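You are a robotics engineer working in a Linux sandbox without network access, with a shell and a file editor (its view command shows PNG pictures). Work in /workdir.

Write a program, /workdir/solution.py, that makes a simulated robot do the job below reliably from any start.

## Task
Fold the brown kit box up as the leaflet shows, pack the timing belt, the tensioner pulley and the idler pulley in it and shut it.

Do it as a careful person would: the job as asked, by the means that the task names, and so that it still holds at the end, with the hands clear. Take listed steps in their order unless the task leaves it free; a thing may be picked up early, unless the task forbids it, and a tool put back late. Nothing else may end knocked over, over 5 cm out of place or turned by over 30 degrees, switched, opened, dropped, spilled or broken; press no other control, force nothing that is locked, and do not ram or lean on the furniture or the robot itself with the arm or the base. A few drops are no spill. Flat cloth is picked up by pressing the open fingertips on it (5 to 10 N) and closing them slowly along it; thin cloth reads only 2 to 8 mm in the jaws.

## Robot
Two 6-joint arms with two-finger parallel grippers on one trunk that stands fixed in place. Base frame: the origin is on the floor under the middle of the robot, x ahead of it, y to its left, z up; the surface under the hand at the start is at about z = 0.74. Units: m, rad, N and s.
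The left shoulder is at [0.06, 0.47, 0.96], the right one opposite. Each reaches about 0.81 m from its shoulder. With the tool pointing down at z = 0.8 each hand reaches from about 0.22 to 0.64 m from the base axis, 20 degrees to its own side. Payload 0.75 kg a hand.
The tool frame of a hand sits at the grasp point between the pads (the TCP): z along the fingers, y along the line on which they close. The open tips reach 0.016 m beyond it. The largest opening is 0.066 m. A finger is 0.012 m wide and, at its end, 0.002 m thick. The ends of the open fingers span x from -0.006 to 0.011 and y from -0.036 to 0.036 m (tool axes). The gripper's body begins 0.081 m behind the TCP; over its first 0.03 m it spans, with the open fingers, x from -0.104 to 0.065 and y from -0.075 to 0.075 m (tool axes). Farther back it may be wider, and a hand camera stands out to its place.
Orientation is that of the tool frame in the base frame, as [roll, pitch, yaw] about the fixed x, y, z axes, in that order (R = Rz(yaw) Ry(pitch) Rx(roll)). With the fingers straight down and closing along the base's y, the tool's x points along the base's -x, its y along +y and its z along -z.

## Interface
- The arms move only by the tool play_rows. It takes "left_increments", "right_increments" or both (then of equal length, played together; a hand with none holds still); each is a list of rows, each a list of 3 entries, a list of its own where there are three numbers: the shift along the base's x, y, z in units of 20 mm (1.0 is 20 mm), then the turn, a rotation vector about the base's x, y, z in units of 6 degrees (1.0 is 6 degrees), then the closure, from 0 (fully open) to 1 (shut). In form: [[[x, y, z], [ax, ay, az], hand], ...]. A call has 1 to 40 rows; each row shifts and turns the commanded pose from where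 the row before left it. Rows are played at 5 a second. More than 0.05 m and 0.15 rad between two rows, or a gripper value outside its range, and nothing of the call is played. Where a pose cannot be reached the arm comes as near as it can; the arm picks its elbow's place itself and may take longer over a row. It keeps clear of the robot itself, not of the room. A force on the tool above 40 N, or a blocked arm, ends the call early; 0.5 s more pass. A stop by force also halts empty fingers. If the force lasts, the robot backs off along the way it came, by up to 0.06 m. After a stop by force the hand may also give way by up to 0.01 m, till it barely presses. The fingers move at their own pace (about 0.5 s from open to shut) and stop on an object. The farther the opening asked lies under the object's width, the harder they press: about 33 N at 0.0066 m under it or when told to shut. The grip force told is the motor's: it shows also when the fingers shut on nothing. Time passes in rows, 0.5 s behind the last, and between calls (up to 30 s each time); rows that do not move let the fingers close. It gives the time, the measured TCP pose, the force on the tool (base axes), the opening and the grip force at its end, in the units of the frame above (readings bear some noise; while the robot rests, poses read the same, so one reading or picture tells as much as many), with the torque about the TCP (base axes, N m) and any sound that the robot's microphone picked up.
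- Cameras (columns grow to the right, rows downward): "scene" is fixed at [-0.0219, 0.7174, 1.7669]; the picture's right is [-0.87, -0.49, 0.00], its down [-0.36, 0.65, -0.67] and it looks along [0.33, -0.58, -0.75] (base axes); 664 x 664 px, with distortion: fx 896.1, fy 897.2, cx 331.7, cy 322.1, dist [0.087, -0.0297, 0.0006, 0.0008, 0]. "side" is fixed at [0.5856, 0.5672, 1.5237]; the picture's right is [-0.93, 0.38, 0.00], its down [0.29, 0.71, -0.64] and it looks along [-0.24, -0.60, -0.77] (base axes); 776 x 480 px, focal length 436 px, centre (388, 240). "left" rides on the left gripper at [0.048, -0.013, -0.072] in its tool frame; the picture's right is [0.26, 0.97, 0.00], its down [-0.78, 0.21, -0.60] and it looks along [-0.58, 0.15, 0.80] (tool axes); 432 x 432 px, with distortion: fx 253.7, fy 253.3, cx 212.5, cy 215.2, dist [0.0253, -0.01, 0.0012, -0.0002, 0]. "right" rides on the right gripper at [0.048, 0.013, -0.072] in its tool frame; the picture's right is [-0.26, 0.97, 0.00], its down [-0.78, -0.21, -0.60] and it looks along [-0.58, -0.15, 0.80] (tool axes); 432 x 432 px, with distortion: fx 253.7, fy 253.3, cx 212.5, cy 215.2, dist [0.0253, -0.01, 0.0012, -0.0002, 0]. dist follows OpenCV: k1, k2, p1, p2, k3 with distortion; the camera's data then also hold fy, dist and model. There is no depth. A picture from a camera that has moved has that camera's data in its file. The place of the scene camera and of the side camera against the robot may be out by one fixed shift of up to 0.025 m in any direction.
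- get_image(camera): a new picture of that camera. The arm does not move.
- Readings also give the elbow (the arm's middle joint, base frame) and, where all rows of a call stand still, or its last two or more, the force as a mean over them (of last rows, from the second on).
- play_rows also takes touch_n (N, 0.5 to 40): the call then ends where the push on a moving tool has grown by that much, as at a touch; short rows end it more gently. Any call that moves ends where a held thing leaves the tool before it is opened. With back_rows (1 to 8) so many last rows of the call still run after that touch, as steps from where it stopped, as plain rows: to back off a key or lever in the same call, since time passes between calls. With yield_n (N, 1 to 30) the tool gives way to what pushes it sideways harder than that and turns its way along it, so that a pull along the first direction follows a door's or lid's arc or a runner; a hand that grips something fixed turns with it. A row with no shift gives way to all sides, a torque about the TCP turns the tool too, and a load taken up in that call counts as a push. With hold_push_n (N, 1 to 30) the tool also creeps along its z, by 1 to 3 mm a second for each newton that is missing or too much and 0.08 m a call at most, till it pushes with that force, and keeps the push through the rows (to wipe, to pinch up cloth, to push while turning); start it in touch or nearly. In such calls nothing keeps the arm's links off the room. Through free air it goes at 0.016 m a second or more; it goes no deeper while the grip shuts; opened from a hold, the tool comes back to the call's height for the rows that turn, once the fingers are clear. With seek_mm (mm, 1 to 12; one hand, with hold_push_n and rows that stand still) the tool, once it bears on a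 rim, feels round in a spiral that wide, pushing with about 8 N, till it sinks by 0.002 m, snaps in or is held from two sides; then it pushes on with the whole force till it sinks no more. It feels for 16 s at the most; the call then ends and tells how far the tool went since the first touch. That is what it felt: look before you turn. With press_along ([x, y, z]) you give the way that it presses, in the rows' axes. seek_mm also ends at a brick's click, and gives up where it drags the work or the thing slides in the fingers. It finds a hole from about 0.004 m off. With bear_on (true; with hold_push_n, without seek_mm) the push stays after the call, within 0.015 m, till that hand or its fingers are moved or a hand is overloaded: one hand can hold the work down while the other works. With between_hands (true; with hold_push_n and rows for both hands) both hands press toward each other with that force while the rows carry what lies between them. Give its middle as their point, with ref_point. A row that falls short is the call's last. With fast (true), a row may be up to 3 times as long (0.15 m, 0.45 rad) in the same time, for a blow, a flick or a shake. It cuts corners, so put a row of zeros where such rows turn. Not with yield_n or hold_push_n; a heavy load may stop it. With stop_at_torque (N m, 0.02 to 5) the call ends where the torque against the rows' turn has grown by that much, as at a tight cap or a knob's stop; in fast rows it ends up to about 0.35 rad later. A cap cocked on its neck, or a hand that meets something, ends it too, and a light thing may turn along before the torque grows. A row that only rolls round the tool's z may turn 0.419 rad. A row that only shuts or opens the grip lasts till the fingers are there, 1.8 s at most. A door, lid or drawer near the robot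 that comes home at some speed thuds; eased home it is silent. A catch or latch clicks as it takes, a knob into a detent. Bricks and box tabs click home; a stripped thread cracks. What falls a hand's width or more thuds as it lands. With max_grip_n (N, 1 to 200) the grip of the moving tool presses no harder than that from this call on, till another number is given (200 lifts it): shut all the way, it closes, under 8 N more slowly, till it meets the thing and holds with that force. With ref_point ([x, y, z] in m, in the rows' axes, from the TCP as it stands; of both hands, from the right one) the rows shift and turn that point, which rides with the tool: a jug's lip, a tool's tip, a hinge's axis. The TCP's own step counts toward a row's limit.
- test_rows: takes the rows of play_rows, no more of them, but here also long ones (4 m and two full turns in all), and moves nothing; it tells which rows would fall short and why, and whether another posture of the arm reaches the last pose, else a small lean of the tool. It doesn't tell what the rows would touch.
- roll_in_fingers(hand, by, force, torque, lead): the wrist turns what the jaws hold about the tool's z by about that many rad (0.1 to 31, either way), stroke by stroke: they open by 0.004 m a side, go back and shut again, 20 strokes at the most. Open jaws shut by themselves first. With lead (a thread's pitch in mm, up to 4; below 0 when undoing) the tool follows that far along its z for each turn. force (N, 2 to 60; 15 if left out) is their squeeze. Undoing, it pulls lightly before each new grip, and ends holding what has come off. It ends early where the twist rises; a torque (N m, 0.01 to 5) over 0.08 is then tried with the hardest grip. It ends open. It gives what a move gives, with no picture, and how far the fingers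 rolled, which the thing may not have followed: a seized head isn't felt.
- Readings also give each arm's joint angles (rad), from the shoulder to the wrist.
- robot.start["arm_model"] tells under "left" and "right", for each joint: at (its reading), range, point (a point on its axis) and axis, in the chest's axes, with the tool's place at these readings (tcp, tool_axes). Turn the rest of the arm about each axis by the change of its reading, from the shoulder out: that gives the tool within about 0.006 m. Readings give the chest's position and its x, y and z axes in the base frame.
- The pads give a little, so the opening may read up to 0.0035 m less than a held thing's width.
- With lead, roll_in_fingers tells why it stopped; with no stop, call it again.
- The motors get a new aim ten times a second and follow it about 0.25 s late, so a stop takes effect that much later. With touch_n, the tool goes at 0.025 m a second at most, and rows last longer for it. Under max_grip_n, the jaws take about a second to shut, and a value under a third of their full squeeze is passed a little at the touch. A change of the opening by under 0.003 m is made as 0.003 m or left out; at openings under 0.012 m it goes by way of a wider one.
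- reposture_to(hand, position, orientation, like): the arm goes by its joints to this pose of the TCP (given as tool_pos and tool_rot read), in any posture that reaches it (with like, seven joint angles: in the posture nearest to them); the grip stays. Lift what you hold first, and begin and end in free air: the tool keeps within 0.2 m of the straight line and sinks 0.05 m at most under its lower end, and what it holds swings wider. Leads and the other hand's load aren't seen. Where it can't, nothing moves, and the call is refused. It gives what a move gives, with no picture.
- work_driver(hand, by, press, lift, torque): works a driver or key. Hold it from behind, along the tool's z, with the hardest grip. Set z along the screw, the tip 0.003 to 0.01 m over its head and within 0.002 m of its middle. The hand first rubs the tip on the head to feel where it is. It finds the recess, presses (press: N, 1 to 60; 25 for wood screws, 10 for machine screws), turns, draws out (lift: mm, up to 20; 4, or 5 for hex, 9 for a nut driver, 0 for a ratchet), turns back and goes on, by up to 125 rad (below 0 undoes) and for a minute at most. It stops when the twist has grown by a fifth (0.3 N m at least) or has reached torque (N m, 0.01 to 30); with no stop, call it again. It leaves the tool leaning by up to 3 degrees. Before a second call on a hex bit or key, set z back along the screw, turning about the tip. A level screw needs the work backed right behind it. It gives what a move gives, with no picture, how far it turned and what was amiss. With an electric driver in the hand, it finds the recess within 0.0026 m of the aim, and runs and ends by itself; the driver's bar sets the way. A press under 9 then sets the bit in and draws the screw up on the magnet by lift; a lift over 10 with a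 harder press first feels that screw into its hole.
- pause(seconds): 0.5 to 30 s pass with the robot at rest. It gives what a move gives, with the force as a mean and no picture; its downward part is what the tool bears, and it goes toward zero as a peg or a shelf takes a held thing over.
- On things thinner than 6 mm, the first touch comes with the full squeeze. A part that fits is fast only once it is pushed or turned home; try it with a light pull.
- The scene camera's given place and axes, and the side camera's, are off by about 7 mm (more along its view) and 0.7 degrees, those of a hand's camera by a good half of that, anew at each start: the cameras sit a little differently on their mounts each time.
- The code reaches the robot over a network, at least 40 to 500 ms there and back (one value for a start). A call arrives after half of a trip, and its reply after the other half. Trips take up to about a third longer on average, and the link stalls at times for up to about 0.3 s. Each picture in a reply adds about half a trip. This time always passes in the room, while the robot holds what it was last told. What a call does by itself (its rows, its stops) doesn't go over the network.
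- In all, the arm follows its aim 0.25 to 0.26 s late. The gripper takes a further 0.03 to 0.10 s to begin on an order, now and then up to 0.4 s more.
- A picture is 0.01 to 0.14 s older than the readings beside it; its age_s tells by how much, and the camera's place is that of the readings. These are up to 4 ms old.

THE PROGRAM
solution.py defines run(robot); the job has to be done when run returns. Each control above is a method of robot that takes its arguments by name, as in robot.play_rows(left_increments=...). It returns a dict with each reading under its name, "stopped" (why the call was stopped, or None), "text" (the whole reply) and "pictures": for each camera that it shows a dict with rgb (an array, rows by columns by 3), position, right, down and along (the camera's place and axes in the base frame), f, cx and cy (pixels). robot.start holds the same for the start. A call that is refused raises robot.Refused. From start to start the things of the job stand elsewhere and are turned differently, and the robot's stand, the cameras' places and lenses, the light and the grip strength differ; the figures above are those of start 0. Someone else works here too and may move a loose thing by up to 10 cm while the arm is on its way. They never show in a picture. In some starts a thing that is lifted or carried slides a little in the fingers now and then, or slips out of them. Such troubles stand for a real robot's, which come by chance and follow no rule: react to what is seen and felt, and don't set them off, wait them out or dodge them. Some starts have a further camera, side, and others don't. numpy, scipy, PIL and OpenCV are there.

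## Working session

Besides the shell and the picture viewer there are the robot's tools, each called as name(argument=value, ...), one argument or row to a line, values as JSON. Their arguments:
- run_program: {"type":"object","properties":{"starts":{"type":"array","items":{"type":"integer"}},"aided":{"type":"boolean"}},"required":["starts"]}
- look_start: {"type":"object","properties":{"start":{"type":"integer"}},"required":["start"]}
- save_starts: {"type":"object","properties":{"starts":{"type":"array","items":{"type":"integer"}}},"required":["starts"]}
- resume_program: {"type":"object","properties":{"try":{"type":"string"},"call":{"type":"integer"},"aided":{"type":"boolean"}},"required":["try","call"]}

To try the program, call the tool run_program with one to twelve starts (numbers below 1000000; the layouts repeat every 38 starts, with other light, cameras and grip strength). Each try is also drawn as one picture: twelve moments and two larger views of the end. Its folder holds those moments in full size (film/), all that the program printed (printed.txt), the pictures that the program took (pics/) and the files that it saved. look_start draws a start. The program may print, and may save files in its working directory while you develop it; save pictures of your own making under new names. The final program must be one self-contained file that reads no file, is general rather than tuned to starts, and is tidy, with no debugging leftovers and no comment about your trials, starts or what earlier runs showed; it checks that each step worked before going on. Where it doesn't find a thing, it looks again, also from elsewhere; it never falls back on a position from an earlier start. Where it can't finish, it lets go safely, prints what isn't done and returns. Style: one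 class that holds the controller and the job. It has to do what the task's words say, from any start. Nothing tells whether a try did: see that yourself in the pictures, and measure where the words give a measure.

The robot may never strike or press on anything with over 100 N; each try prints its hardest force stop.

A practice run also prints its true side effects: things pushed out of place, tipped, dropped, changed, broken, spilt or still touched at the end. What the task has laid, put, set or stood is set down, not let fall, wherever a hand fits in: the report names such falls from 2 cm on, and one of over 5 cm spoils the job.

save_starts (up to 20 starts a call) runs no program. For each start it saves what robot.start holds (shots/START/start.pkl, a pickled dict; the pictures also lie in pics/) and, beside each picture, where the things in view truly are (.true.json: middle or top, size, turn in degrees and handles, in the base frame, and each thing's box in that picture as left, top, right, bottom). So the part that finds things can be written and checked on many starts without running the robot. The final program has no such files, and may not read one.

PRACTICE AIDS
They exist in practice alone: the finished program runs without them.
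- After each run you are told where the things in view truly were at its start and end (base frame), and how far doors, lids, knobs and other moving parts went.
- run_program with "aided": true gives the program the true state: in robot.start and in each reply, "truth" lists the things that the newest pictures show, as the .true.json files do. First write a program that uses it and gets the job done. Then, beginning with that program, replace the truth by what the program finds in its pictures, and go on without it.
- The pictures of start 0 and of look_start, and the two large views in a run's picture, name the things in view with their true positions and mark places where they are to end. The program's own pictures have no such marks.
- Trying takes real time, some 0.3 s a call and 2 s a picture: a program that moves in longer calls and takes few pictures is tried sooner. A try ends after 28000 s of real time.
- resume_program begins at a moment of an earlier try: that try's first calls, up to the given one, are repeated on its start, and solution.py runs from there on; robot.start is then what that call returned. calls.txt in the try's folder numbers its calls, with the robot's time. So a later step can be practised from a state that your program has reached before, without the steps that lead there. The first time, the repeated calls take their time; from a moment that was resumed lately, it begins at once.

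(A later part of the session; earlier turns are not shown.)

```bash
cd /workdir && cat src/00_head.py src/10_arm.py
```

```text
"""Folds the kit box up, packs the belt and the two pulleys in it and shuts it."""
import re
from contextlib import suppress
from typing import NamedTuple

import cv2
import numpy as np
from scipy.spatial.transform import Rotation

HANDS = ("left", "right")
BENCH = 0.74
UP = np.array([0.0, 0.0, 1.0])
MM = 0.001

# The arms: shoulder, links, and how far each joint trails its command.
SHOULDER = {"left": np.array([0.06, 0.47, 0.96]), "right": np.array([0.06, -0.47, 0.96])}
UPPER_ARM, CRANK, FOREARM, HAND = 0.3059, 0.1974, 0.300, 0.1997
JOINT_LAG = np.array([5.4, 2.7, 2.6, 1.3, 1.3, 3.8]) * 1e-3
JOINT_STIFFNESS = np.array([250.0, 265.0, 227.0, 40.0, 40.0, 20.0])
OPENING = 0.066
TIP = np.array([0.0025, 0.0, 0.016])

# How far a fixed camera may be out (shift, turn), and a hand's (shift and turn on the tool, six joints, shoulder).
ERROR_SIZES = np.repeat([0.02, 0.015], 3), np.repeat([0.006, 0.01, 0.012, 0.03, 0.002], 3)
# The left hand's views of the blank, mirrored for the right one: place, lean of the fingers, roll.
SURVEY = (((-0.04, 0.16, 0.07), (0.0, -0.1), 0.0), ((-0.02, 0.12, 0.01), (0.0, -0.5), 1.3),
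          ((-0.09, 0.14, 0.03), (-0.3, -0.3), 0.6), ((0.00, 0.13, 0.00), (0.4, -0.1), -0.9),
          ((-0.03, 0.10, 0.03), (0.1, -0.3), -1.8), ((-0.05, 0.12, 0.01), (0.2, -0.1), -3.1))
# Its views in search of a part: place and roll.
SEARCH = ((0.40, 0.40, 1.0, 0), (0.42, 0.48, 0.94, 1.4), (0.54, 0.35, 0.99, 0), (0.30, 0.38, 0.99, 0), (0.52, 0.52, 0.95, 0),
          (0.40, 0.12, 1.02, 0))

# The blank, in mm.  Box frame: u across, v from the front wall to the lid, w up.
CARD = 3.0
HALF = [(0, -193.4), (90.8, -193.4), (93.8, -146.3), (93.8, -139.6), (99, -139.6), (99, -148.9),
        (132.6, -148.9), (143, -128), (143, -88.2), (144.7, -88.2), (144.7, 88.2), (143, 88.2),
        (143, 124.6), (132.8, 144.9), (94, 144.9), (105, 151), (118, 165), (132, 189), (132, 291.2),
        (92, 306.8), (92, 312.6), (87.5, 312.6), (75.8, 352.8), (0, 352.8)]
OUTLINE = [(u, v, 0) for u, v in HALF] + [(-u, v, 0) for u, v in HALF[::-1]]
RIM = [((0, -193.4), (32, -193.4)), ((91, -191), (93.3, -151)), ((102, -148.9), (130, -148.9)),
       ((134.5, -145), (142, -130)), ((142.9, -125), (142.9, -92)), ((144.7, -85), (144.7, 85)),
       ((142.9, 92), (142.9, 121)), ((142, 126.5), (134.5, 141.5)), ((130, 144.9), (103, 144.9)),
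       ((132, 192), (132, 289)), ((130, 292), (96, 305.3)), ((86.5, 316), (76.5, 350.5)),
       ((72, 352.8), (0, 352.8))]


U, V, W = np.eye(3)
NEAR, FAR = -1, 1


def panel_table():
    """For each panel: the one it hangs on, a point of its crease, the way out from there, its corners when flat."""
    def both(*half):
        return [*half, *((-u, v) for u, v in half[::-1])]

    panels = {"base": (None, (0, -93.1), (0, 1), both((96.5, -91.6), (96.5, 91.6))),
              "front wall": ("base", (0, -91.6), (0, -1), both((98, -139.6), (98, -91.6))),
              "wall top": ("front wall", (0, -139.6), (0, -1), both((93.8, -146.3), (93.8, -139.6))),
              "inner wall": ("wall top", (0, -146.3), (0, -1), both((90.8, -193.4), (93.8, -146.3))),
              "back wall": ("base", (0, 91.6), (0, 1), both((98, 91.6), (98, 139.6))),
              "lid": ("back wall", (0, 139.6), (0, 1), both((92, 139.6), (92, 312.6))),
              "flap": ("lid", (0, 312.6), (0, 1), both((87.5, 312.6), (75.8, 352.8)))}
    for s in (NEAR, FAR):
        for name, parent, crease, out, corners in (
                ("side", "base", (96.5, 0), (1, 0), [(96.5, -88.2), (144.7, -88.2), (144.7, 88.2), (96.5, 88.2)]),
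                ("front ear", ("side", s), (121, -88.2), (0, -1),
                 [(99, -148.9), (132.6, -148.9), (143, -128), (143, -88.2), (99, -88.2)]),
                ("back ear", ("side", s), (121, 88.2), (0, 1),
                 [(99, 88.2), (143, 88.2), (143, 124.6), (132.8, 144.9), (99, 144.9)]),
                ("wing", "lid", (92, 226), (1, 0), [(92, 145), (105, 151), (118, 165), (132, 189), (132, 291.2), (92, 306.8)])):
            panels[name, s] = (parent, (s * crease[0], crease[1]), (s * out[0], out[1]),
                               [(s * u, v) for u, v in corners][::s])
    return {name: (parent, np.array([*crease, CARD / 2]), np.array([*out, 0.0]), np.array(corners))
            for name, (parent, crease, out, corners) in panels.items()}


PANELS = panel_table()
ROLLED = {"front wall": 89.5, "wall top": 81, "inner wall": 98,
          **{(name, k): 90 for name in ("side", "front ear") for k in (NEAR, FAR)}}
EDGE_WEIGHT, CHANGE_COST = 2.5, 15.0


class Part(NamedTuple):
    """A thing to pack: the hand on whose side it lies, its width and length (m), and the grip that it takes (N)."""
    hand: str
    width: float
    length: float
    grip: float


BELT, TENSIONER, IDLER = "timing belt", "tensioner pulley", "idler pulley"
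PARTS = {BELT: Part("left", 0.043, 0.137, 14), TENSIONER: Part("right", 0.054, 0.054, 25),
         IDLER: Part("right", 0.048, 0.048, 25)}
PART_HEIGHT, SLEEVE, RING = 0.022, 0.090, (0.0115, 0.0208)


def unit(v):
    v = np.asarray(v, float)
    return v / np.linalg.norm(v)


def cos_sin(degrees):
    return np.cos(np.radians(degrees)), np.sin(np.radians(degrees))


def blend(keys, steps):
    """The values on the way from the first of these keys through the others, in so many steps each."""
    keys = np.array(keys, float)
    return [a + (b - a) * k / steps for a, b in zip(keys, keys[1:]) for k in range(1, steps + 1)]


def climb(score, x, ways, steps):
    """Raises a score by steps of these sizes along these ways."""
    best = score(x)
    for step in steps:
        for way in ways:
            for sign in (1, -1):
                while (new := score(x + sign * step * way)) > best:
                    x, best = x + sign * step * way, new
    return x


def turn(rotvec):
    return cv2.Rodrigues(np.asarray(rotvec, float))[0]


def rotvec(R):
    return Rotation.from_matrix(R).as_rotvec()


def rot_z(a):
    c, s = np.cos(a), np.sin(a)
    return np.array([[c, -s, 0], [s, c, 0], [0, 0, 1.0]])


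def rot_y(a):
    c, s = np.cos(a), np.sin(a)
    return np.array([[c, 0, s], [0, 1.0, 0], [-s, 0, c]])


def tool_axes(fingers, closing):
    """The tool's orientation, from the way that its fingers point and the line on which they close."""
    z = unit(fingers)
    y = unit(np.asarray(closing, float) - z * (z @ closing))
    return np.column_stack([np.cross(y, z), y, z])


class Pose(NamedTuple):
    """Where a tool is to be, how hard it is to push there (N) and, if that is to change, its opening."""
    p: np.ndarray
    R: np.ndarray
    push: np.ndarray = np.zeros(3)
    gap: float = None

    def shifted(self, by):
        return self._replace(p=self.p + by)

    def drawn_back(self, by):
        return self.shifted(-by * self.R[:, 2])

    def turned(self, Q, centre):
        return self._replace(p=centre + Q @ (self.p - centre), R=Q @ self.R)


class Trouble(Exception):
    """A step didn't work."""


class KitBoxJob:
    def __init__(self, robot):
        self.robot, self.mishaps = robot, (Trouble, robot.Refused)
        self.reading = dict(robot.start)
        self.command, self.goal, self.aim, self.slack, self.trim = {}, {}, {}, {}, {}
        self.gap, self.unsure = {h: OPENING for h in HANDS}, set()
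        self.fixed = [c for c in ("scene", "side") if c in robot.start["pictures"]]
        self.errors = {c: np.zeros(15 if c in HANDS else 6) for c in (*HANDS, *self.fixed)}
        self.card_colour = {c: (0.66, 150) for c in self.errors}
        self.box = None
        self.sense, self.front, self.back = 1, "right", "left"
        self.folds = {name: 0.0 for name in PANELS}
        self.sightings, self.pins, self.locked, self.packed, self.clicks = [], {}, set(), set(), 0

    # ---------------------------------------------------------------- kinematics

    @staticmethod
    def forward(hand, q):
        upper = rot_z(q[0]) @ rot_y(q[1] + CRANK)
        fore = rot_z(q[0]) @ rot_y(q[1] + q[2])
        R = fore @ rot_z(q[3]) @ rot_y(q[4]) @ rot_z(q[5])
        return SHOULDER[hand] + upper[:, 2] * UPPER_ARM + fore[:, 2] * FOREARM + R[:, 2] * HAND, R

    @staticmethod
    def inverse(hand, p, R):
        """The joint angles for a pose; the arm points at a wrist place that it cannot reach."""
        w = p - R[:, 2] * HAND - SHOULDER[hand]
        bend = np.arccos(np.clip((w @ w - UPPER_ARM ** 2 - FOREARM ** 2) / (2 * UPPER_ARM * FOREARM), -1, 1))
        waist = np.arctan2(w[1], w[0])
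        lean = (np.arctan2(np.hypot(w[0], w[1]), w[2])
                - np.arctan2(FOREARM * np.sin(bend), UPPER_ARM + FOREARM * np.cos(bend)))
        M = (rot_z(waist) @ rot_y(lean + bend)).T @ R
        return np.array([waist, lean - CRANK, bend + CRANK, np.arctan2(M[1, 2], M[0, 2]),
                         np.arccos(np.clip(M[2, 2], -1, 1)), np.arctan2(M[2, 1], -M[2, 0])])

    def jacobian(self, hand, q):
        p = self.forward(hand, q)[0]
        return np.column_stack([(self.forward(hand, q + d)[0] - p) / 1e-5 for d in np.eye(6) * 1e-5])

    def read_pose(self, hand):
        return (np.array(self.reading[hand + "_tool_pos"]),
                Rotation.from_euler("xyz", self.reading[hand + "_tool_rot"]).as_matrix())

    def joints(self, hand):
        return self.inverse(hand, *self.read_pose(hand))

    def corrected(self, hand, q, errors=None):
        """Where the tool truly is when its joints read q."""
        e = self.errors[hand] if errors is None else errors
        p, R = self.forward(hand, q + e[6:12])
        return p + e[12:15], R

    def pose(self, hand):
        return self.corrected(hand, self.joints(hand))

    def joints_for(self, hand, p, R):
        e = self.errors[hand]
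        return self.inverse(hand, p - e[12:15], R) - e[6:12]

    # -------------------------------------------------------------------- motion

    def note(self, reply):
        self.reading.update(reply)
        self.clicks += sum(line.count("click") for line in re.findall("heard: .*", reply.get("text") or ""))
        return reply

    def reset(self, hand):
        """Brings an arm to its resting pose and posture, from where its commands are known exactly."""
        p, R = self.rest_pose(hand)
        self.note(self.robot.reposture_to(hand=hand, position=p.tolist(), like=list(self.robot.start[hand + "_joint angles"]),
                                          orientation=Rotation.from_matrix(R).as_euler("xyz").tolist()))
        self.command[hand], self.goal[hand], self.aim[hand] = (p, R), Pose(*self.pose(hand)), self.joints(hand)
        self.slack[hand], self.trim[hand] = np.zeros(6), np.zeros(3)
        self.unsure.discard(hand)

    @staticmethod
    def rest_pose(hand):
        return SHOULDER[hand] * [0, 1, 0] + [0.33, 0, 0.98], tool_axes(-UP, [0, 1, 0])

    @staticmethod
    def sag(q):
        """How far each joint gives way to the arm's weight."""
        fore = rot_y(q[1] + q[2])
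        wrist = fore @ rot_z(q[3])
        lever = np.cross(UP, (wrist @ rot_y(q[4]))[:, 2])
        return 1e-3 * np.array([0, 17.3 * np.sin(q[1] + CRANK) + 9.7 * fore[0, 2] + 2.8 * lever[1], 11.3 * fore[0, 2],
                                6.5 * lever @ fore[:, 2], 3.9 * lever @ wrist[:, 1], 0])

    def command_for(self, hand, pose):
        """What to command for a pose, against sag and friction and to push as hard as it says."""
        q = self.joints_for(hand, pose.p + self.trim[hand], pose.R)
        self.slack[hand] = np.clip(self.slack[hand] + (q - self.aim[hand]) / 0.001, -1, 1)
        self.goal[hand], self.aim[hand] = pose._replace(gap=None), q
        self.gap[hand] = self.gap[hand] if pose.gap is None else pose.gap
        lead = self.jacobian(hand, q).T @ pose.push / JOINT_STIFFNESS - self.sag(q)
        return self.forward(hand, q + lead + self.slack[hand] * (JOINT_LAG + 0.44 * np.abs(lead)))

    def rows_for(self, ways):
        """The rows for ways of poses, {hand: [Pose, ...]}, and for each row the index of the pose it leads to."""
        rows, index = {hand: [] for hand in ways}, []
        for i in range(max(map(len, ways.values()))):
            steps = {}
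            for hand, way in ways.items():
                (p0, R0), (p, R) = self.command[hand], self.command_for(hand, way[min(i, len(way) - 1)])
                steps[hand], self.command[hand] = (p - p0, rotvec(R @ R0.T)), (p, R)
            n = 1 + int(max(max(np.linalg.norm(d) / 0.045, np.linalg.norm(w) / 0.145) for d, w in steps.values()))
            index += [i] * n
            for hand, (d, w) in steps.items():
                closure = float(np.clip(1 - self.gap[hand] / OPENING, 0, 1))
                rows[hand] += [[(d / n / 0.02).tolist(), (w / n / np.radians(6)).tolist(), closure]] * n
        return rows, index

    def play(self, ways, retries=3, **options):
        """Plays ways of poses, and goes on where card has only brushed both fingers."""
        ways = {hand: [pose._replace(gap=self.gap[hand]) if pose.gap is None and i == 0 else pose
                       for i, pose in enumerate(way)] for hand, way in ways.items()}
        rows, index = self.rows_for(ways)
        for first in range(0, len(index), 40):
            reply = self.note(self.robot.play_rows(**{h + "_increments": r[first:first + 40] for h, r in rows.items()},
                                                   **options))
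            if reply["stopped"] or "out of reach" in reply["text"]:
                break
        else:
            return
        row = re.search(r"row (\d+)", reply["text"])
        done = index[min(first + (int(row[1]) - 1 if row else 0), len(index) - 1)]
        for hand in HANDS if reply["stopped"] else ways:
            self.aim[hand] = self.joints(hand)
            self.command[hand] = self.forward(hand, self.aim[hand] - self.sag(self.aim[hand]))
            self.unsure.add(hand)
        for hand in ways:
            self.goal[hand] = Pose(*self.pose(hand))
        if "left the tool" not in str(reply["stopped"]) or not retries:
            raise Trouble(reply["stopped"] or "a pose is out of reach")
        rest = {hand: way[min(done, len(way) - 1):] for hand, way in ways.items()}
        self.play({**{hand: [self.goal[hand]] for hand in HANDS}, **rest}, retries - 1, **options)

    def between(self, hand, poses, step):
        """The way from the hand's goal through these poses, cut into rows."""
        p0, R0 = self.goal[hand][:2]
        way = []
        for p, R, *rest in poses:
            w = rotvec(R @ R0.T)
            n = int(max(1, np.ceil(np.linalg.norm(p - p0) / step), np.ceil(np.linalg.norm(w) / 0.12)))
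            way += [Pose(p0 + (p - p0) * k / n, turn(w * k / n) @ R0, *rest) for k in range(1, n + 1)]
            p0, R0 = p, R
        return way

    def move(self, hand, *poses, step=0.025, **options):
        self.play({hand: self.between(hand, poses, step)}, **options)

    def move_both(self, step=0.025, **ways):
        self.play({hand: self.between(hand, way, step) for hand, way in ways.items()})

    def swing(self, hand, p, R):
        """The way to a pose by the joints, for long turns in free air."""
        start, goal = self.joints_for(hand, *self.goal[hand][:2]), self.joints_for(hand, p, R)
        n = int(np.ceil(np.abs((goal - start) / [0.05, 0.05, 0.06, 0.07, 0.07, 0.09]).max())) + 1
        return [self.corrected(hand, start + (goal - start) * k / n) for k in range(1, n + 1)]

    def learn(self, hand, gain=0.7):
        """In free air: takes the hand's miss into the moves to come."""
        p, R = self.pose(hand)
        miss = self.goal[hand].p - p
        if hand in self.unsure:
            self.command[hand] = self.command[hand][0] - miss, R @ self.goal[hand].R.T @ self.command[hand][1]
            self.unsure.remove(hand)
        else:
            self.trim[hand] = np.clip(self.trim[hand] + gain * miss, -0.005, 0.005)

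    def set_grip(self, hand, gap, **options):
        self.play({hand: [self.goal[hand]._replace(gap=gap)] * 2}, **options)

    def opening(self, hand):
        return self.reading[hand + "_finger_gap"]

    def wait(self, seconds):
        self.note(self.robot.pause(seconds=seconds))
```

```bash
cd /workdir && cat src/20_cam.py src/25_track.py src/27_items.py
```

```text
    # ------------------------------------------------------------------- cameras

    def look(self, name):
        """A new picture, freed of distortion; a hand's camera comes with the arm's joints and its place on the tool."""
        shot = self.robot.get_image(camera=name)["pictures"][name]
        lens = np.array([[shot["f"], 0, shot["cx"]], [0, shot.get("fy", shot["f"]), shot["cy"]], [0, 0, 1]])
        distortion = np.zeros(5) if shot.get("dist") is None else np.array(shot["dist"], float)
        picture = dict(name=name, lens=lens, rgb=cv2.undistort(np.ascontiguousarray(shot["rgb"]), lens, distortion),
                       position=np.array(shot["position"]), axes=np.column_stack([shot["right"], shot["down"], shot["along"]]))
        if name in HANDS:
            p, R = self.read_pose(name)
            picture.update(joints=self.joints(name), position=R.T @ (picture["position"] - p), axes=R.T @ picture["axes"])
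        return picture

    def viewpoint(self, picture, errors=None):
        name = picture["name"]
        e = self.errors[name] if errors is None else errors
        position, axes = picture["position"] + e[:3], turn(e[3:6]) @ picture["axes"]
        if name in HANDS:
            p, R = self.corrected(name, picture["joints"], e)
            return p + R @ position, R @ axes
        return position, axes

    def project(self, picture, points, view=None):
        """Pixels of points in the base frame; those behind the camera land far outside the picture."""
        position, axes = view or self.viewpoint(picture)
        seen = (points - position) @ axes @ picture["lens"].T
        return seen[..., :2] / np.maximum(seen[..., 2:], 0.005) + 1e4 * (seen[..., 2:] < 0)

    @staticmethod
    def sample(image, pixels, outside=np.nan):
        pixels = pixels.astype(np.float32)
        return cv2.remap(image, pixels[..., 0], pixels[..., 1], cv2.INTER_LINEAR,
                         borderMode=cv2.BORDER_CONSTANT, borderValue=(outside,) * 4)

    @staticmethod
    def colours(picture):
        """Per pixel: the brightness, and how brown it is, each blurred a little."""
        if "colours" not in picture:
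            rgb = cv2.GaussianBlur(picture["rgb"].astype(np.float32), (0, 0), 0.7)
            picture["colours"] = rgb.max(2), rgb[..., 0] - 1.25 * rgb[..., 2], rgb
        return picture["colours"]

    def box_axes(self, yaw):
        """u points away from the robot whichever way round the blank lies, so the frame may be left-handed."""
        return rot_z(yaw) * [self.sense, 1, 1]

    def world(self, points, box=None):
        """Points of the box frame (mm) in the base frame (m)."""
        x, y, yaw = self.box if box is None else box
        return np.asarray(points, float) * MM @ self.box_axes(yaw).T + [x, y, BENCH]

    def local(self, points):
        return (np.asarray(points) - [self.box[0], self.box[1], BENCH]) @ self.box_axes(self.box[2]) / MM

    def heading(self, direction):
        return self.box_axes(self.box[2]) @ np.asarray(direction, float)

    def rotation(self, axis, degrees):
        """A turn about an axis of the box frame, in the base frame."""
        return turn(self.heading(axis) * self.sense * np.radians(degrees))

    def placements(self, folds=None):
        """For each panel the turn and shift that take its flat points to where they are at these folds."""
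        folds = {**self.folds, **(folds or {})}
        placed = {}
        for name, (parent, crease, out, _) in PANELS.items():
            R, t = placed.get(parent, (np.eye(3), np.zeros(3)))
            fold = turn(np.cross(out, W) * np.radians(folds[name]))
            placed[name] = R @ fold, t + R @ (crease - fold @ crease)
        return placed

    # ------------------------------------------------------------ the flat blank

    def card_evidence(self, picture):
        """Per pixel: +1 on card, -1 on the bench and the like, 0 on blue print and where it is too dark to tell."""
        bright, _, rgb = self.colours(picture)
        r, g, b = (rgb + 2).transpose(2, 0, 1)
        card_warmth, card_bright = self.card_colour[picture["name"]]
        warmth = np.log(r / b)
        greenness = np.log(g / b) / np.maximum(warmth, 0.05)
        card = np.clip((warmth - card_warmth + 0.24) / 0.1, -1, 1)
        card = np.where((card > 0) & ((greenness < 0.35) | (greenness > 0.8)), -1, card)
        lit = np.clip((bright / card_bright - 0.3) / np.where(card > 0, 0.4, 0.15), 0, 1)
        return (card * lit * (warmth > card_warmth - 1.15)).astype(np.float32)

    def find_blank(self):
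        """The pose (x, y, yaw) at which the flat blank best covers the card that the fixed cameras see."""
        cell, half = 0.004, 100
        xs, ys = (np.arange(low - cell * half, high + cell * half, cell) for low, high in ((0.2, 0.7), (-0.45, 0.45)))
        plane = np.stack([*np.meshgrid(xs, ys), np.full((len(ys), len(xs)), BENCH + CARD * MM)], -1)
        evidence = sum(self.sample(self.card_evidence(p), self.project(p, plane), 0) for p in map(self.look, self.fixed))

        def match(yaw):
            shape = np.zeros((2 * half + 1,) * 2, np.uint8)
            corners = self.world(OUTLINE, (0, 0, yaw))[:, :2] / cell + half
            cv2.fillPoly(shape, [np.round(corners * 16).astype(np.int32)], 1, shift=4)
            template = 2.0 * shape - cv2.dilate(shape, np.ones((11, 11), np.uint8))
            score = cv2.matchTemplate(evidence, template.astype(np.float32), cv2.TM_CCORR)
            row, column = np.unravel_index(score.argmax(), score.shape)
            return score[row, column], xs[column + half], ys[row + half], yaw

        yaw = max(map(match, np.radians(np.arange(-180, 180, 4))))[3]
        return np.array(max(map(match, yaw + np.radians(np.arange(-2, 3))))[1:])

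    def locate_blank(self):
        """Finds the flat blank, and gives its front to the hand on whose side that lies."""
        self.box = self.find_blank()
        self.sense, self.front, self.back = (1, "right", "left") if np.cos(self.box[2]) > 0 else (-1, "left", "right")
        return self.box

    @staticmethod
    def rim_points():
        """Points along the flat blank's rim, and the outward direction at each."""
        points, outward = [], []
        for a, b in np.array(RIM, float):
            along = unit(b - a)
            for u, v in np.linspace(a, b, max(2, int(np.linalg.norm(b - a) / 6))):
                points += [(s * u, v, CARD) for s in (1, -1)]
                outward += [(s * along[1], -along[0], 0) for s in (1, -1)]
        return np.array(points), np.array(outward)

    def trace_rim(self, picture, box, view, radius):
        """Where the card ends, within so many pixels of the rim: (points of the rim, their pixels, its normal there)."""
        bright, brown, _ = self.colours(picture)
        points, outward = self.rim_points()
        facing = (outward @ self.box_axes(box[2]).T * (view[0] - self.world(points, box))).sum(1) > 0
        points = points - np.outer(facing, UP * CARD / 2)
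        pixel, beyond, along = (self.project(picture, self.world(points + d, box), view)
                                for d in (0, outward, np.cross(UP, outward)))
        normal = (along - pixel)[:, ::-1] * [1, -1]
        normal /= np.linalg.norm(normal, axis=1, keepdims=True) + 1e-9
        normal *= np.sign(((beyond - pixel) * normal).sum(1))[:, None]
        offsets = np.arange(-radius - 4, radius + 4.01, 0.5)
        line = pixel[:, None] + normal[:, None] * offsets[:, None]
        profile, light = self.sample(brown, line), self.sample(bright, line)
        drop = np.nan_to_num(profile[:, 6:-10] - profile[:, 10:-6])
        i, k = np.arange(len(points)), drop[:, 1:-1].argmax(1) + 1
        curve = np.minimum(drop[i, k - 1] - 2 * drop[i, k] + drop[i, k + 1], -1e-6)
        offset = offsets[k + 8] + np.clip(0.25 * (drop[i, k - 1] - drop[i, k + 1]) / curve, -1, 1)
        seen = (drop[i, k] > 12) & (light[i, k + 16] > 0.33 * light[i, k]) & (profile[i, k + 16] < 0.4 * profile[i, k])
        return points[seen], (pixel + normal * offset[:, None])[seen], normal[seen]

    # --------------------------------------------------------------- calibration

    def survey(self, height):
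        """Looks at the flat blank from both hands at about that height, to learn where they truly are."""
        for hand in HANDS:
            self.park(hand)
        before = self.locate_blank()
        pictures = [self.look(name) for name in self.fixed]
        middle = np.clip(self.world((0, 60, 0), before), (0.38, -0.04, 0), (0.44, 0.04, 1))
        for hand, m in (("right", -1), ("left", 1)):
            self.gap[hand] = OPENING
            for place, lean, roll in SURVEY:
                R = tool_axes((lean[0], m * lean[1], -1), (-np.sin(m * roll), np.cos(roll), 0))
                self.go(hand, self.within_reach(hand, Pose(middle + np.multiply(place, (1, m, 1)) + height * UP, R)))
                pictures.append(self.look(hand))
            self.park(hand)
        if np.abs(self.world(OUTLINE, self.locate_blank()) - self.world(OUTLINE, before)).max() > 0.018:
            raise Trouble("the blank has moved")
        self.sightings.append((self.box, pictures))
        self.calibrate()
        for hand in HANDS:
            self.goal[hand] = Pose(*self.corrected(hand, self.aim[hand]))

    def calibrate(self):
        """Fits the errors of all cameras and joints, and the blank's poses, to the pictures of all surveys together:
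        first roughly by the card's area, then finely by its rim."""
        x = np.concatenate([*self.errors.values(), *(box for box, _ in self.sightings)])
        parts = np.split(np.arange(len(x)), np.cumsum([len(e) for e in self.errors.values()] + [3] * len(self.sightings)))
        own, poses = dict(zip(self.errors, parts)), parts[len(self.errors):-1]
        views = [(picture, np.r_[pose, own[picture["name"]]])
                 for pose, (_, pictures) in zip(poses, self.sightings) for picture in pictures]
        rim, outward = self.rim_points()
        band = rim[::2] + outward[::2] * np.arange(-26, 27, 4)[:, None, None]
        evidence = [self.card_evidence(picture) for picture, _ in views]

        def cover(x):
            seen = sum(self.sample(card, self.project(p, self.world(band, x[i[:3]]), self.viewpoint(p, x[i[3:]])), 0)
                       for (p, i), card in zip(views, evidence))
            return seen[:7].sum() - seen[7:].sum()

        axes = np.eye(len(x))
        ways = [*axes[poses[-1]] * [[1], [1], [4]]]
        if len(poses) == 1:
            ways += [way for name, i in own.items() for way in (3 * axes[i[9:12]] if name in HANDS else axes[i[:2]])]
        x = climb(cover, x, ways, MM * np.array([12, 12, 6, 6, 3, 3]))
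        doubt = np.concatenate([ERROR_SIZES[name in HANDS] for name in own] + [np.ones(3 * len(poses))])
        for radius in (12, 12, 8, 6, 4, 3, 3, 3):
            normal, pull, counts = np.diag(0.25 / doubt ** 2), -0.25 * x / doubt ** 2, dict.fromkeys(own, 0)
            for picture, i in views:
                points, pixels, across = self.trace_rim(picture, x[i[:3]], self.viewpoint(picture, x[i[3:]]), radius)
                miss, *nudged = [((self.project(picture, self.world(points, y[:3]), self.viewpoint(picture, y[3:])) - pixels)
                                  * across).sum(1) for y in x[i] + np.eye(len(i) + 1, len(i), -1) * 1e-5]
                slope = (np.array(nudged) - miss) / 1e-5
                weight = 25 / max(len(miss), 25) / (1 + (3 * miss / radius) ** 2)
                normal[np.ix_(i, i)] += slope * weight @ slope.T
                pull[i] -= slope * weight @ miss
                counts[picture["name"]] += np.sum(np.abs(miss) < 1.5) >= 20
            x = x + np.linalg.solve(normal, pull)
        if min(counts[hand] for hand in HANDS) < 4:
            self.sightings.pop()
            raise Trouble("the hands' cameras don't see the blank's rim")
        self.errors, self.box = {name: x[i] for name, i in own.items()}, x[poses[-1]]
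        self.sightings = [(x[i], pictures) for i, (_, pictures) in zip(poses, self.sightings)]
        for name in own:
            self.learn_colour([picture for picture in self.sightings[-1][1] if picture["name"] == name])

    def learn_colour(self, pictures):
        """Notes how warm and how bright the card looks to the camera that took these pictures."""
        inside = self.world(np.stack([*np.meshgrid(range(-80, 81, 10), range(-180, 301, 10)), np.zeros((49, 17))], -1))
        rgb = np.concatenate([self.sample(self.colours(p)[2], self.project(p, inside), 0)[self.sample(
            self.card_evidence(p), self.project(p, inside), 0) > 0.5] for p in pictures])
        if len(rgb) > 50:
            self.card_colour[pictures[0]["name"]] = np.median(np.log(rgb[:, 0] / rgb[:, 2])), np.median(rgb[:, 0])

    # --------------------------------------------------------- following the box

    def edge_evidence(self, picture):
        """Per pixel: how clear an edge there is, and which way it runs, as the tensor's entries xx, xy and yy."""
        light = np.log(self.colours(picture)[0] + 0.25 * self.card_colour[picture["name"]][1])
        gy, gx = np.gradient(light)
        tensor = np.dstack([gx * gx, gx * gy, gy * gy]) / (gx * gx + gy * gy + 0.04 ** 2)[..., None]
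        return cv2.GaussianBlur(tensor.astype(np.float32), (0, 0), 1.2)

    def agreement_with(self, pictures):
        """A function of the box's pose and folds: how well its silhouette and its edges agree with these pictures."""
        views = [(p, self.viewpoint(p), self.card_evidence(p), self.edge_evidence(p)) for p in pictures]
        slabs, rims = [], []
        for *_, corners in PANELS.values():
            slabs.append(np.array([(u, v, w) for u, v in corners for w in (0, CARD)]))
            rim = [corners[0]] + [point for a, b in zip(corners, np.roll(corners, -1, 0))
                                  for point in blend([a, b], int(np.ceil(np.linalg.norm(b - a) / 5)))]
            rims.append(np.c_[rim, np.full(len(rim), CARD / 2)])
        cuts = np.cumsum([len(points) for points in slabs + rims])[:-1]
        joined = np.concatenate([np.arange(len(rim)) < len(rim) - 1 for rim in rims])[:-1]

        def agreement(box, folds):
            placed = list(self.placements(folds).values())
            points = self.world(np.concatenate([p @ R.T + t for p, (R, t) in zip(slabs + rims, placed * 2)]), box)
            total = 0.0
            for picture, view, card, edges in views:
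                pixels = self.project(picture, points, view).astype(np.float32)
                shape = np.zeros(card.shape, np.uint8)
                for slab in np.split(np.round(pixels * 16).astype(np.int32), cuts)[:len(slabs)]:
                    cv2.fillConvexPoly(shape, cv2.convexHull(slab), 1, shift=4)
                rim = pixels[cuts[len(slabs) - 1]:]
                dx, dy = np.diff(rim, axis=0).T
                xx, xy, yy = self.sample(edges, (rim[None, 1:] + rim[None, :-1]) / 2, 0)[0].T
                across = ((xx - yy) * (dy * dy - dx * dx) - 4 * xy * dx * dy) / (np.hypot(dx, dy) + 0.5)
                total += cv2.mean(card, shape)[0] * cv2.countNonZero(shape) + EDGE_WEIGHT * across @ joined
            return total

        return agreement

    def fit_box(self, pictures, former, watch, touched):
        """Finds the box's pose and folds in the pictures.  A fold lies near what is expected or what it was; one
        that the step has touched may be farther off, and a watched one at any angle."""
        agreement, names = self.agreement_with(pictures), list(PANELS)[1:]
        units = np.r_[MM, MM, 0.007, np.ones(len(names))]
        expected, unchanged = (np.r_[self.box, [folds[name] for name in names]] / units for folds in (self.folds, former))
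        doubt, limit = np.array([(np.inf, np.inf)] * 3 + [(12, 180) if name in watch else (12, 45) if name in touched
                                                         else (3, 12) for name in names]).T
        lowest = np.r_[[-np.inf] * 3, [-75 if "ear" in name[0] else -3 for name in names]]
        axes = dict(zip(["x", "y", "yaw", *names], np.eye(len(units))))
        shifts = [axes["x"], axes["y"], axes["yaw"],
                  axes["yaw"] + 0.7 * (np.cos(self.box[2]) * axes["x"] + np.sin(self.box[2]) * axes["y"])]
        loose = [name for name in names if (name in watch + touched or abs(self.folds[name]) > 2) and name not in self.locked]
        turns = [axes[name] for name in loose]
        turns += [axes[name] - 0.75 * axes[PANELS[name][0]] for name in loose if PANELS[name][0] in loose]

        def score(x):
            change = np.minimum(np.abs(x - expected), np.abs(x - unchanged))
            if np.any(change > limit) or np.any(x < lowest):
                return -np.inf
            return agreement(x[:3] * units[:3], dict(zip(names, x[3:]))) - CHANGE_COST * np.log1p((change / doubt) ** 2).sum()

        def refined(x):
            for _ in range(2):
                for name in watch + touched:
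                    x = max([x] + [x + axes[name] * (angle - x @ axes[name]) for angle in range(-72, 125, 3)], key=score)
                x = climb(score, x, shifts + turns, (8, 4, 2, 1))
            return x

        x = refined(max((climb(score, x, shifts, (30, 15, 15, 8, 4, 2)) for x in (expected, unchanged)), key=score))
        if np.hypot(*(x - expected)[:2]) > 15:
            # A shift along the box can pass for a fold of its lid, and the other way round.
            along = np.r_[rot_z(x[2] * units[2])[:2, 1], np.zeros(len(x) - 2)]
            start = np.r_[x[:3], expected[3:]] - along * (along @ (x - expected))
            x = max([x] + [refined(start + shift * along) for shift in range(-105, 106, 30)], key=score)
        x = climb(score, x, shifts + turns, (1, 0.5, 0.5))
        self.box = x[:3] * units[:3]
        self.folds.update(zip(names, x[3:]))

    # ------------------------------------------------------------ finding the parts

    def match_part(self, name, picture, centre, span):
        """The best match for a part's colour and shape, seen from above, in a region: (score, (x, y, yaw))."""
        cell, half = 0.0015, 42
        xs, ys = (c + cell * np.arange(-int(s / cell) - half, int(s / cell) + half + 1) for c, s in zip(centre, span))
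        plane = np.stack([*np.meshgrid(xs, ys), np.full((len(ys), len(xs)), BENCH + PART_HEIGHT)], -1)
        r, g, b = (self.sample(self.colours(picture)[2], self.project(picture, plane), 0) + 10).transpose(2, 0, 1)
        x, y = np.meshgrid(*[cell * np.arange(-half, half + 1)] * 2)

        def scores(tint, depth):
            shape, near = np.clip(0.5 + depth / cell, 0, 1).astype(np.float32), (depth > -0.011).astype(np.float32)
            shape = (shape - shape.sum() / near.sum()) * near
            total, squares = (cv2.matchTemplate(t, near, cv2.TM_CCORR) for t in (tint, tint ** 2))
            spread = np.maximum(squares - total ** 2 / near.sum(), 0.012 * near.sum())
            return cv2.matchTemplate(tint, shape, cv2.TM_CCORR) / np.sqrt(spread * (shape ** 2).sum())

        if name == BELT:
            blue = cv2.morphologyEx(np.clip(2 * np.log(b / r) - 0.2, 0, 1), cv2.MORPH_CLOSE, np.ones((7, 7)))

            def sleeve(yaw):
                along, across = x * np.cos(yaw) + y * np.sin(yaw), y * np.cos(yaw) - x * np.sin(yaw)
                score = scores(blue, np.minimum(SLEEVE / 2 - np.abs(along), PARTS[BELT].width / 2 - np.abs(across)))
                row, column = np.unravel_index(score.argmax(), score.shape)
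                return score[row, column], (xs[column + half], ys[row + half], yaw)

            yaw = max(map(sleeve, np.radians(np.arange(-90, 90, 12))))[1][2]
            return max(map(sleeve, yaw + np.radians(np.arange(-8, 9, 2))))

        radius = np.hypot(x, y)
        orange = np.clip((np.log(r / g) - 0.4 * np.abs(np.log(g / b)) - 0.08) / 0.45, 0, 1)
        score = scores(orange, np.minimum(RING[1] - radius, radius - RING[0]))
        for _ in range(3):
            row, column = np.unravel_index(score.argmax(), score.shape)
            window = np.s_[row:row + 2 * half + 1, column:column + 2 * half + 1]
            ring, rim = g[window][np.abs(radius - 0.016) < 0.001], r[window][np.abs(radius - 0.023) < 0.001]
            black_rim = np.median(rim) < 1.29 * np.median(ring)
            if black_rim == (name == IDLER):
                return score[row, column], (xs[column + half], ys[row + half], 0.0)
            cv2.circle(score, (int(column), int(row)), 26, 0, -1)
        return 0.0, (*centre, 0.0)

    def find_part(self, name):
        """Where a part lies, as the cameras see it from afar; its hand looks from more places if need be."""
        hand = PARTS[name].hand
        m = np.sign(SHOULDER[hand][1])
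        for x, y, z, roll in SEARCH:
            self.rise(hand, self.safe_height(hand))
            self.gap[hand] = OPENING
            self.go(hand, Pose(np.array([x, m * y, z]), rot_z(-m * roll) @ tool_axes((0.15, 0, -1), V)))
            for camera in (hand, *self.fixed):
                score, place = self.match_part(name, self.look(camera), (0.5, m * 0.27), (0.28, 0.41))
                if score > (0.74 if camera == hand else 0.7):
                    return np.array(place)
        raise Trouble(f"the {name} isn't to be seen")
```

```bash
cd /workdir && cat src/30_touch.py src/50_pack.py src/70_job.py src/99_run.py
```

```text
    # ------------------------------------------------------- hands in the box frame

    def stance(self, camera, lean_u=0.0, lean_v=0.0):
        """Tool axes: upright with the hand's camera toward that direction, then leant (degrees) so that the
        fingers point that far toward +u and +v."""
        fingers = unit([np.tan(np.radians(lean_u)), np.tan(np.radians(lean_v)), -1])
        axis = np.cross(-W, fingers)
        return self.axes(turn(axis / np.sinc(np.arccos(-fingers[2]) / np.pi)) @ unit(camera), fingers)

    def axes(self, camera, fingers):
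        x, z = self.heading(camera), self.heading(fingers)
        return np.column_stack([x, np.cross(z, x), z])

    @staticmethod
    def lean_for(hand, place):
        """How far a tool has to lean away from its shoulder to reach a place in the base frame."""
        distance = np.linalg.norm((place - SHOULDER[hand])[:2])
        return np.degrees(np.arcsin(np.clip((distance - 0.555) / (HAND + TIP[2]), 0, 0.75)))

    def reaching(self, hand, place, least):
        """Tool axes leant away from the shoulder, by at least so many degrees, and enough to reach the place."""
        way = unit((place - SHOULDER[hand]) * [1, 1, 0])
        c, s = cos_sin(max(least, self.lean_for(hand, place)))
        return tool_axes(s * way - c * UP, np.cross(UP, way))

    def at(self, point, R, finger=None, push=(0, 0, 0), gap=None):
        """The pose that puts a fingertip on a point (mm): the one on that side, or the middle between both."""
        side = 0 if finger is None else np.sign(R[:, 1] @ self.heading(finger))
        tip = TIP + [0, side * (OPENING if gap is None else gap) / 2, 0]
        return Pose(self.world(point) - R @ tip, R, self.heading(push), gap)

    def fingertip(self, hand, finger=None):
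        p, R = self.pose(hand)
        side = 0 if finger is None else np.sign(R[:, 1] @ self.heading(finger))
        return self.local(p + R @ (TIP + [0, side * self.opening(hand) / 2, 0]))

    def on(self, panel, point, folds=None):
        """Where a point of a panel, given as on the flat blank, is."""
        R, t = self.placements(folds)[panel]
        return R @ np.asarray(point, float) + t

    def go(self, hand, *poses):
        """By the joints to the first pose, and straight on through the others."""
        self.move(hand, *self.swing(hand, *poses[0][:2]), *poses[1:], step=0.035)

    def approach(self, hand, gap, *poses):
        """Goes through free air with this opening, to a pose just short of the work."""
        if hand in self.pins:
            self.rise(hand)
        self.gap[hand] = gap
        self.go(hand, *poses)
        self.learn(hand)

    def rise(self, hand, height=85):
        """Goes up till the fingertips are at least so high (mm), as straight as the arm's reach allows."""
        p, R = self.goal[hand][:2]
        self.pins.pop(hand, None)
        way = BENCH + height * MM - (p + R @ TIP)[2]
        if way > 0.005:
            self.move(hand, self.within_reach(hand, Pose(p + UP * way, R)))

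    @staticmethod
    def within_reach(hand, pose):
        """A pose in free air, brought as much nearer to the shoulder as the arm needs."""
        wrist = pose.p - pose.R[:, 2] * HAND - SHOULDER[hand]
        beyond = max(np.linalg.norm(wrist[:2]) - np.sqrt(0.585 ** 2 - wrist[2] ** 2), 0)
        return pose.shifted(-beyond * unit(wrist * [1, 1, 0]))

    def park(self, hand):
        self.rise(hand, self.safe_height(hand))
        self.go(hand, Pose(*self.rest_pose(hand)))

    def safe_height(self, hand):
        return 255 if hand == self.back and self.folds["back wall"] > 10 else 95

    def pin(self, hand, point, force, lean):
        """Holds the card down on the bench with the shut fingertips, unless it does so already."""
        if self.pins.get(hand) == point:
            return
        R, spot = self.stance((-1, -0.3 * np.sign(lean[1]), 0), *lean), np.array([*point, 0.0])
        self.approach(hand, 0, self.at(spot + 90 * W, R), self.at(spot + 14 * W, R))
        self.move(hand, self.at(spot + 6 * W, R), *[self.at(spot + 5 * W, R, push=-f * W) for f in (8, force)])
        self.pins[hand] = point

    def grip_card(self, hand, pose):
        """Shuts the jaws gently on a panel, and feels whether it is there."""
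        self.move(hand, *[pose._replace(gap=gap) for gap in (0.05, 0.035, 0.02, 0.01, 0, 0, 0)])
        if self.opening(hand) < 0.0008:
            raise Trouble("the jaws missed the card")

    def release_card(self, hand, pose, back):
        self.move(hand, pose._replace(gap=0.01), pose._replace(gap=0.02), pose.drawn_back(back))

    def overlook(self):
        """Brings the free hands to where their cameras see the box from the front and from the back."""
        ways = {}
        for hand, m in ((self.front, -1), (self.back, 1)):
            if hand not in self.pins:
                self.rise(hand, self.safe_height(hand))
                spot = (-20, 235, 280) if self.safe_height(hand) > 200 else (-20, 150 * m, 200)
                self.gap[hand] = OPENING
                ways[hand] = self.swing(hand, *self.within_reach(hand, self.at(spot, self.stance(m * V, 0, -15 * m)))[:2])
        self.move_both(0.04, **ways)
        for hand in ways:
            self.learn(hand)
        return [self.look(name) for name in (*ways, *self.fixed)]

    def let_go(self):
        """Eases both hands off whatever they touch or hold, and takes them to their resting poses."""
        for hand in self.goal:
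            self.goal[hand] = Pose(*self.pose(hand))
        hands = [hand for hand in (self.back, self.front) if hand in self.goal]
        for hand in hands:
            pose = self.goal[hand]
            with suppress(*self.mishaps):
                self.play({hand: [pose._replace(gap=min(self.opening(hand) + 0.016, OPENING))] * 3}, max_grip_n=200)
                self.move(hand, pose.drawn_back(0.012), self.within_reach(hand, pose.drawn_back(0.05))._replace(gap=OPENING),
                          step=0.012)
        for hand in hands:
            with suppress(*self.mishaps):
                self.rise(hand, self.safe_height(hand) + 50)
            with suppress(*self.mishaps):
                self.reset(hand)

    # ------------------------------------------------------------ handling the parts

    def grasp_axes(self, name, place):
        """Tool axes for taking a part: across the belt, or across the arm's reach for a pulley."""
        hand, point = PARTS[name].hand, np.array([*place[:2], BENCH])
        R = self.reaching(hand, point, 0 if name == BELT else 6)
        if name != BELT:
            return R
        across = rot_z(place[2]) @ V
        return tool_axes(R[:, 2], across * np.sign(across @ R[:, 1]))

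    @staticmethod
    def above(place, R, height):
        """The fingertips so high above where they take a part that lies at a place."""
        return Pose(np.array([*place[:2], BENCH + 0.005 + height]) - R @ TIP, R)

    def take(self, name, place):
        """Homes in on a part with the hand's camera, and grips it; gives its place and the tool's axes."""
        part = PARTS[name]
        for height, span in ((0.10, 0.13), (0.035, 0.04)):
            R = self.grasp_axes(name, place)
            self.approach(part.hand, OPENING, self.above(place, R, height))
            score, place = self.match_part(name, self.look(part.hand), place[:2], (span, span))
            if score < 0.68 or self.folds["back wall"] > 10 and self.is_under_lid(name, place, self.box):
                raise Trouble(f"the {name} is no longer where it was")
        R = self.grasp_axes(name, place)
        self.move(part.hand, self.above(place, R, 0.028), self.above(place, R, 0), step=0.012)
        self.set_grip(part.hand, 0, max_grip_n=part.grip)
        self.wait(1)
        self.check_hold(name)
        return place, R

    def check_hold(self, name):
        part = PARTS[name]
        if abs(self.opening(part.hand) - part.width + 0.0015) > 0.007:
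            raise Trouble(f"the {name} isn't in the jaws")

    def transfer(self, name, place, goal, closing, floor=0.0, height=0.035):
        """Carries a part to a goal at that height and sets it down there, with the jaws along a line."""
        hand = PARTS[name].hand
        place, R = self.take(name, place)
        turns = [rot_z(np.arctan2(k * closing[1], k * closing[0]) - np.arctan2(R[1, 1], R[0, 1])) @ R for k in (1, -1)]
        end = min(turns, key=lambda Q: abs(self.inverse(hand, goal + 0.06 * UP, Q)[5]))
        try:
            self.move(hand, self.above(place, R, 0.02))
            self.set_down(name, goal, end, floor, height)
        except self.mishaps:
            self.set_down(name, place, R, 0.0, height)
            raise

    def set_down(self, name, place, R, floor, height):
        """Lifts the part in the jaws to that height, takes it to a place and lets go of it on the floor there."""
        hand = PARTS[name].hand
        self.check_hold(name)
        self.rise(hand, height / MM + 5)
        self.check_hold(name)
        self.move(hand, self.within_reach(hand, self.above(place, R, height)), self.above(place, R, min(height, 0.06)))
        self.check_hold(name)
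        self.move(hand, self.above(place, R, floor + 0.006), self.above(place, R, floor), step=0.012)
        self.set_grip(hand, min(PARTS[name].width + 0.011, OPENING), max_grip_n=200)
        self.move(hand, self.above(place, R, 0.06))

    def footprint(self, name, place):
        """Points along a part's middle line; it reaches half its width beyond them."""
        reach = (PARTS[name].length - PARTS[name].width) / 2
        return np.array([*place[:2], BENCH]) + np.outer(np.linspace(-reach, reach, 5), rot_z(place[2]) @ U)

    def clearance(self, name, place, box):
        """How far a part at a place is from the flat blank in that pose."""
        outline = self.world(OUTLINE, box)
        inside = max(cv2.pointPolygonTest(outline[:, :2].astype(np.float32), tuple(point[:2]), True)
                     for point in self.footprint(name, place))
        return -inside - PARTS[name].width / 2

    def is_awkward(self, name, place):
        """Whether a part lies so far away, or so near the lid, that it can't go straight into the box."""
        return (self.lean_for(PARTS[name].hand, place) > (4 if name == BELT else 16)
                or self.is_under_lid(name, place, self.packing_pose()))

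    def is_under_lid(self, name, place, box):
        """Whether the gripper's body would hit the raised lid of a box in that pose, in taking a part."""
        pose = self.above(place, self.grasp_axes(name, place), 0)
        body = pose.p + np.array([(x, y, -0.1) for x in (-0.104, 0.065) for y in (-0.08, 0.08)]) @ pose.R.T
        return PARTS[name].hand == self.back and ((body - self.world((0, 0, 0), box)) @ self.box_axes(box[2]) @ V).min() < 0.268

    def is_in_the_way(self, name, place):
        end, half = self.bench_pose(), PARTS[name].width / 2
        u, v, _ = ((self.footprint(name, place) - [*end[:2], BENCH]) @ self.box_axes(end[2])).T
        return (np.any((np.abs(u) < 0.185 + half) & (v > -0.255 - half) & (v < 0.375 + half))
                or min(self.clearance(name, place, box) for box in blend([self.box, end], 8)) < 0.008)

    def set_aside(self, name, places):
        """Moves a part to the nearest free spot at its hand's end of the bench.  A far pulley is taken with the
        tool leant outward; that lean is turned aside on the way, lest the wrist straighten."""
        m = np.sign(SHOULDER[PARTS[name].hand][1])
        farthest = max(m * place[1] for place in places.values())
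        spots = [np.array([x, m * y, 0]) for x in np.arange(0.40 if name == BELT else 0.34, 0.59, 0.02)
                 for y in (0.41, 0.43, np.clip(farthest, 0.43, 0.5))]

        def cost(spot):
            room = min([np.linalg.norm(spot[:2] - place[:2]) - 0.095 for other, place in places.items() if other != name]
                       + [self.clearance(name, spot, self.box) - 0.025, 0.0])
            return np.linalg.norm(spot[:2] - places[name][:2]) - 30 * room

        spot = min(spots, key=cost)
        askew = 50 if name != BELT and self.lean_for(PARTS[name].hand, places[name]) > 16 else 0
        self.transfer(name, places[name], np.array([*spot[:2], BENCH]), rot_z(np.radians(askew)) @ V)
        places[name] = spot

    def clear_bench(self):
        """Sets the parts aside that are in the way of the blank, or awkward to reach."""
        places = {name: self.find_part(name) for name in PARTS}
        for name in PARTS:
            if self.is_in_the_way(name, places[name]) or self.is_awkward(name, places[name]):
                self.set_aside(name, places)

    def is_inside(self, name, place):
        u, v, _ = np.abs(self.local(self.footprint(name, place))).max(0) + PARTS[name].width / 2 / MM
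        return u < 92 and v < 92

    def put_in(self, name, place):
        """Puts a part in the box: the belt in the half on the robot's left, the pulleys in the other."""
        hand = PARTS[name].hand
        goal = self.world(({BELT: 0, TENSIONER: -38, IDLER: 40}[name], 38 if hand == self.back else -32, 0))
        self.transfer(name, place, goal, self.heading(V if name == BELT else U), CARD * MM, 0.225 if hand == self.back else 0.075)
        score, place = self.match_part(name, self.look(hand), goal[:2], (0.05, 0.05))
        if score < 0.6 or not self.is_inside(name, place):
            raise Trouble(f"the {name} isn't in the box")
        self.packed.add(name)

    def pack(self, name):
        """Does what is next to get a part into the box, by where the two lie."""
        hand = PARTS[name].hand
        self.park("left" if hand == "right" else "right")
        place = self.find_part(name)
        if self.is_inside(name, place):
            self.packed.add(name)
        elif self.is_under_lid(name, place, self.box):
            self.shift_box(self.posed(0.40, np.clip(self.sense * place[1] - 0.42, -0.16, 0.01), -2))
        elif self.is_awkward(name, place):
            self.set_aside(name, {other: self.find_part(other) for other in PARTS if PARTS[other].hand == hand})
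        elif not self.is_at(self.packing_pose(), 2):
            self.shift_box(self.packing_pose())
        else:
            self.put_in(name, place)

    # -------------------------------------------------------------------- the job

    def achieve(self, aim, done, step, *args, watch=(), touched=(), tries=3):
        """Does a step and looks at the box, till that shows the step done or, with nothing to show, it ran through."""
        for _ in range(tries):
            former, through = dict(self.folds), True
            try:
                step(*args)
            except self.mishaps as trouble:
                print(f"Trouble on the way to {aim}: {trouble}.")
                self.let_go()
                through = False
            self.fit_box(self.overlook(), former, watch, touched)
            if done() if done else through:
                return
        raise Trouble(f"could not {aim}")

    def fold(self, panel, least, step, *args, **options):
        """Does a step till a panel stands at an angle of at least so many degrees."""
        def attempt():
            if self.folds["front wall"] < 8 and not self.is_at(self.bench_pose(), 3):
                self.place_blank()
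            step(*args)

        name = panel if isinstance(panel, str) else ("near " if panel[1] == NEAR else "far ") + panel[0]
        self.achieve(f"fold the {name}", lambda: self.folds[panel] >= least, attempt, watch=(panel,), **options)

    def is_at(self, pose, latitude=1):
        return np.all(np.abs(self.box - pose) < np.multiply((0.01, 0.012, 0.05), latitude))

    def is_rolled(self):
        return self.folds["front wall"] > 82 and self.folds["wall top"] + self.folds["inner wall"] > 140

    def is_shut(self):
        return self.folds["back wall"] > 82 and self.folds["back wall"] + self.folds["lid"] > 176

    def place_blank(self):
        if not self.is_at(self.bench_pose()):
            self.achieve("slide the blank into place", lambda: self.is_at(self.bench_pose()), self.slide_blank, tries=8)

    def lay_out(self):
        for hand in HANDS:
            self.reset(hand)
        self.achieve("find the blank", None, self.survey, 0.19)
        self.achieve("clear the bench", None, self.clear_bench, tries=10)
        self.place_blank()
        self.achieve("measure the blank", None, self.survey, 0.10)

    def fold_tray(self):
        for k in (NEAR, FAR):
            ears = ("front ear", k), ("back ear", k)
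            self.fold(ears[0], 14, self.pick_up_ear, k, tries=6)
            self.fold(("side", k), 14, self.lift_side, k, touched=ears[:1])
            self.fold(("side", k), 76, self.sweep_side, k, touched=ears)
        for k in (FAR, NEAR):
            self.fold(("front ear", k), 68, self.turn_ear, k)
        for k in (FAR, NEAR):
            self.fold(("back ear", k), 68, self.sweep_ear, k)
        self.fold("front wall", 8, self.lift_front)
        self.achieve("lock the front wall", lambda: self.clicks >= 2, self.lock_front,
                     watch=("front wall", "wall top", "inner wall"), tries=4)
        self.locked.update(ROLLED)
        self.folds.update(ROLLED)

    def fold_lid(self):
        self.fold("back wall", 28, self.raise_back, touched=("lid",))
        for k in (NEAR, FAR):
            self.fold(("wing", k), 65, self.turn_wing, k)
        for k in (FAR, NEAR):
            try:
                self.fold(("wing", k), 87, self.pinch_wing, k, tries=2)
            except Trouble:
                self.fold(("wing", k), 80, self.pinch_wing, k, tries=2)
        self.fold("flap", 52, self.bend_flap)

    def fill(self):
        for name in PARTS:
            self.achieve(f"pack the {name}", lambda: name in self.packed, self.pack, name, touched=("back wall", "lid"), tries=12)

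    def shut(self):
        self.achieve("shut the lid", self.is_shut, self.shut_lid, watch=("back wall", "lid", "flap"))

    def work(self):
        stages = [("laying the blank out", self.lay_out), ("folding the sides, ears and front wall", self.fold_tray),
                  ("folding the back wall, wings and flap", self.fold_lid), ("packing the parts", self.fill),
                  ("shutting the lid", self.shut)]
        for done, (_, stage) in enumerate(stages):
            try:
                stage()
            except self.mishaps as trouble:
                self.let_go()
                print(f"Gave up: {trouble}. Not done: {'; '.join(name for name, _ in stages[done:])}.")
                return
        print("The box is folded, packed and shut.")


def run(robot):
    KitBoxJob(robot).work()
```

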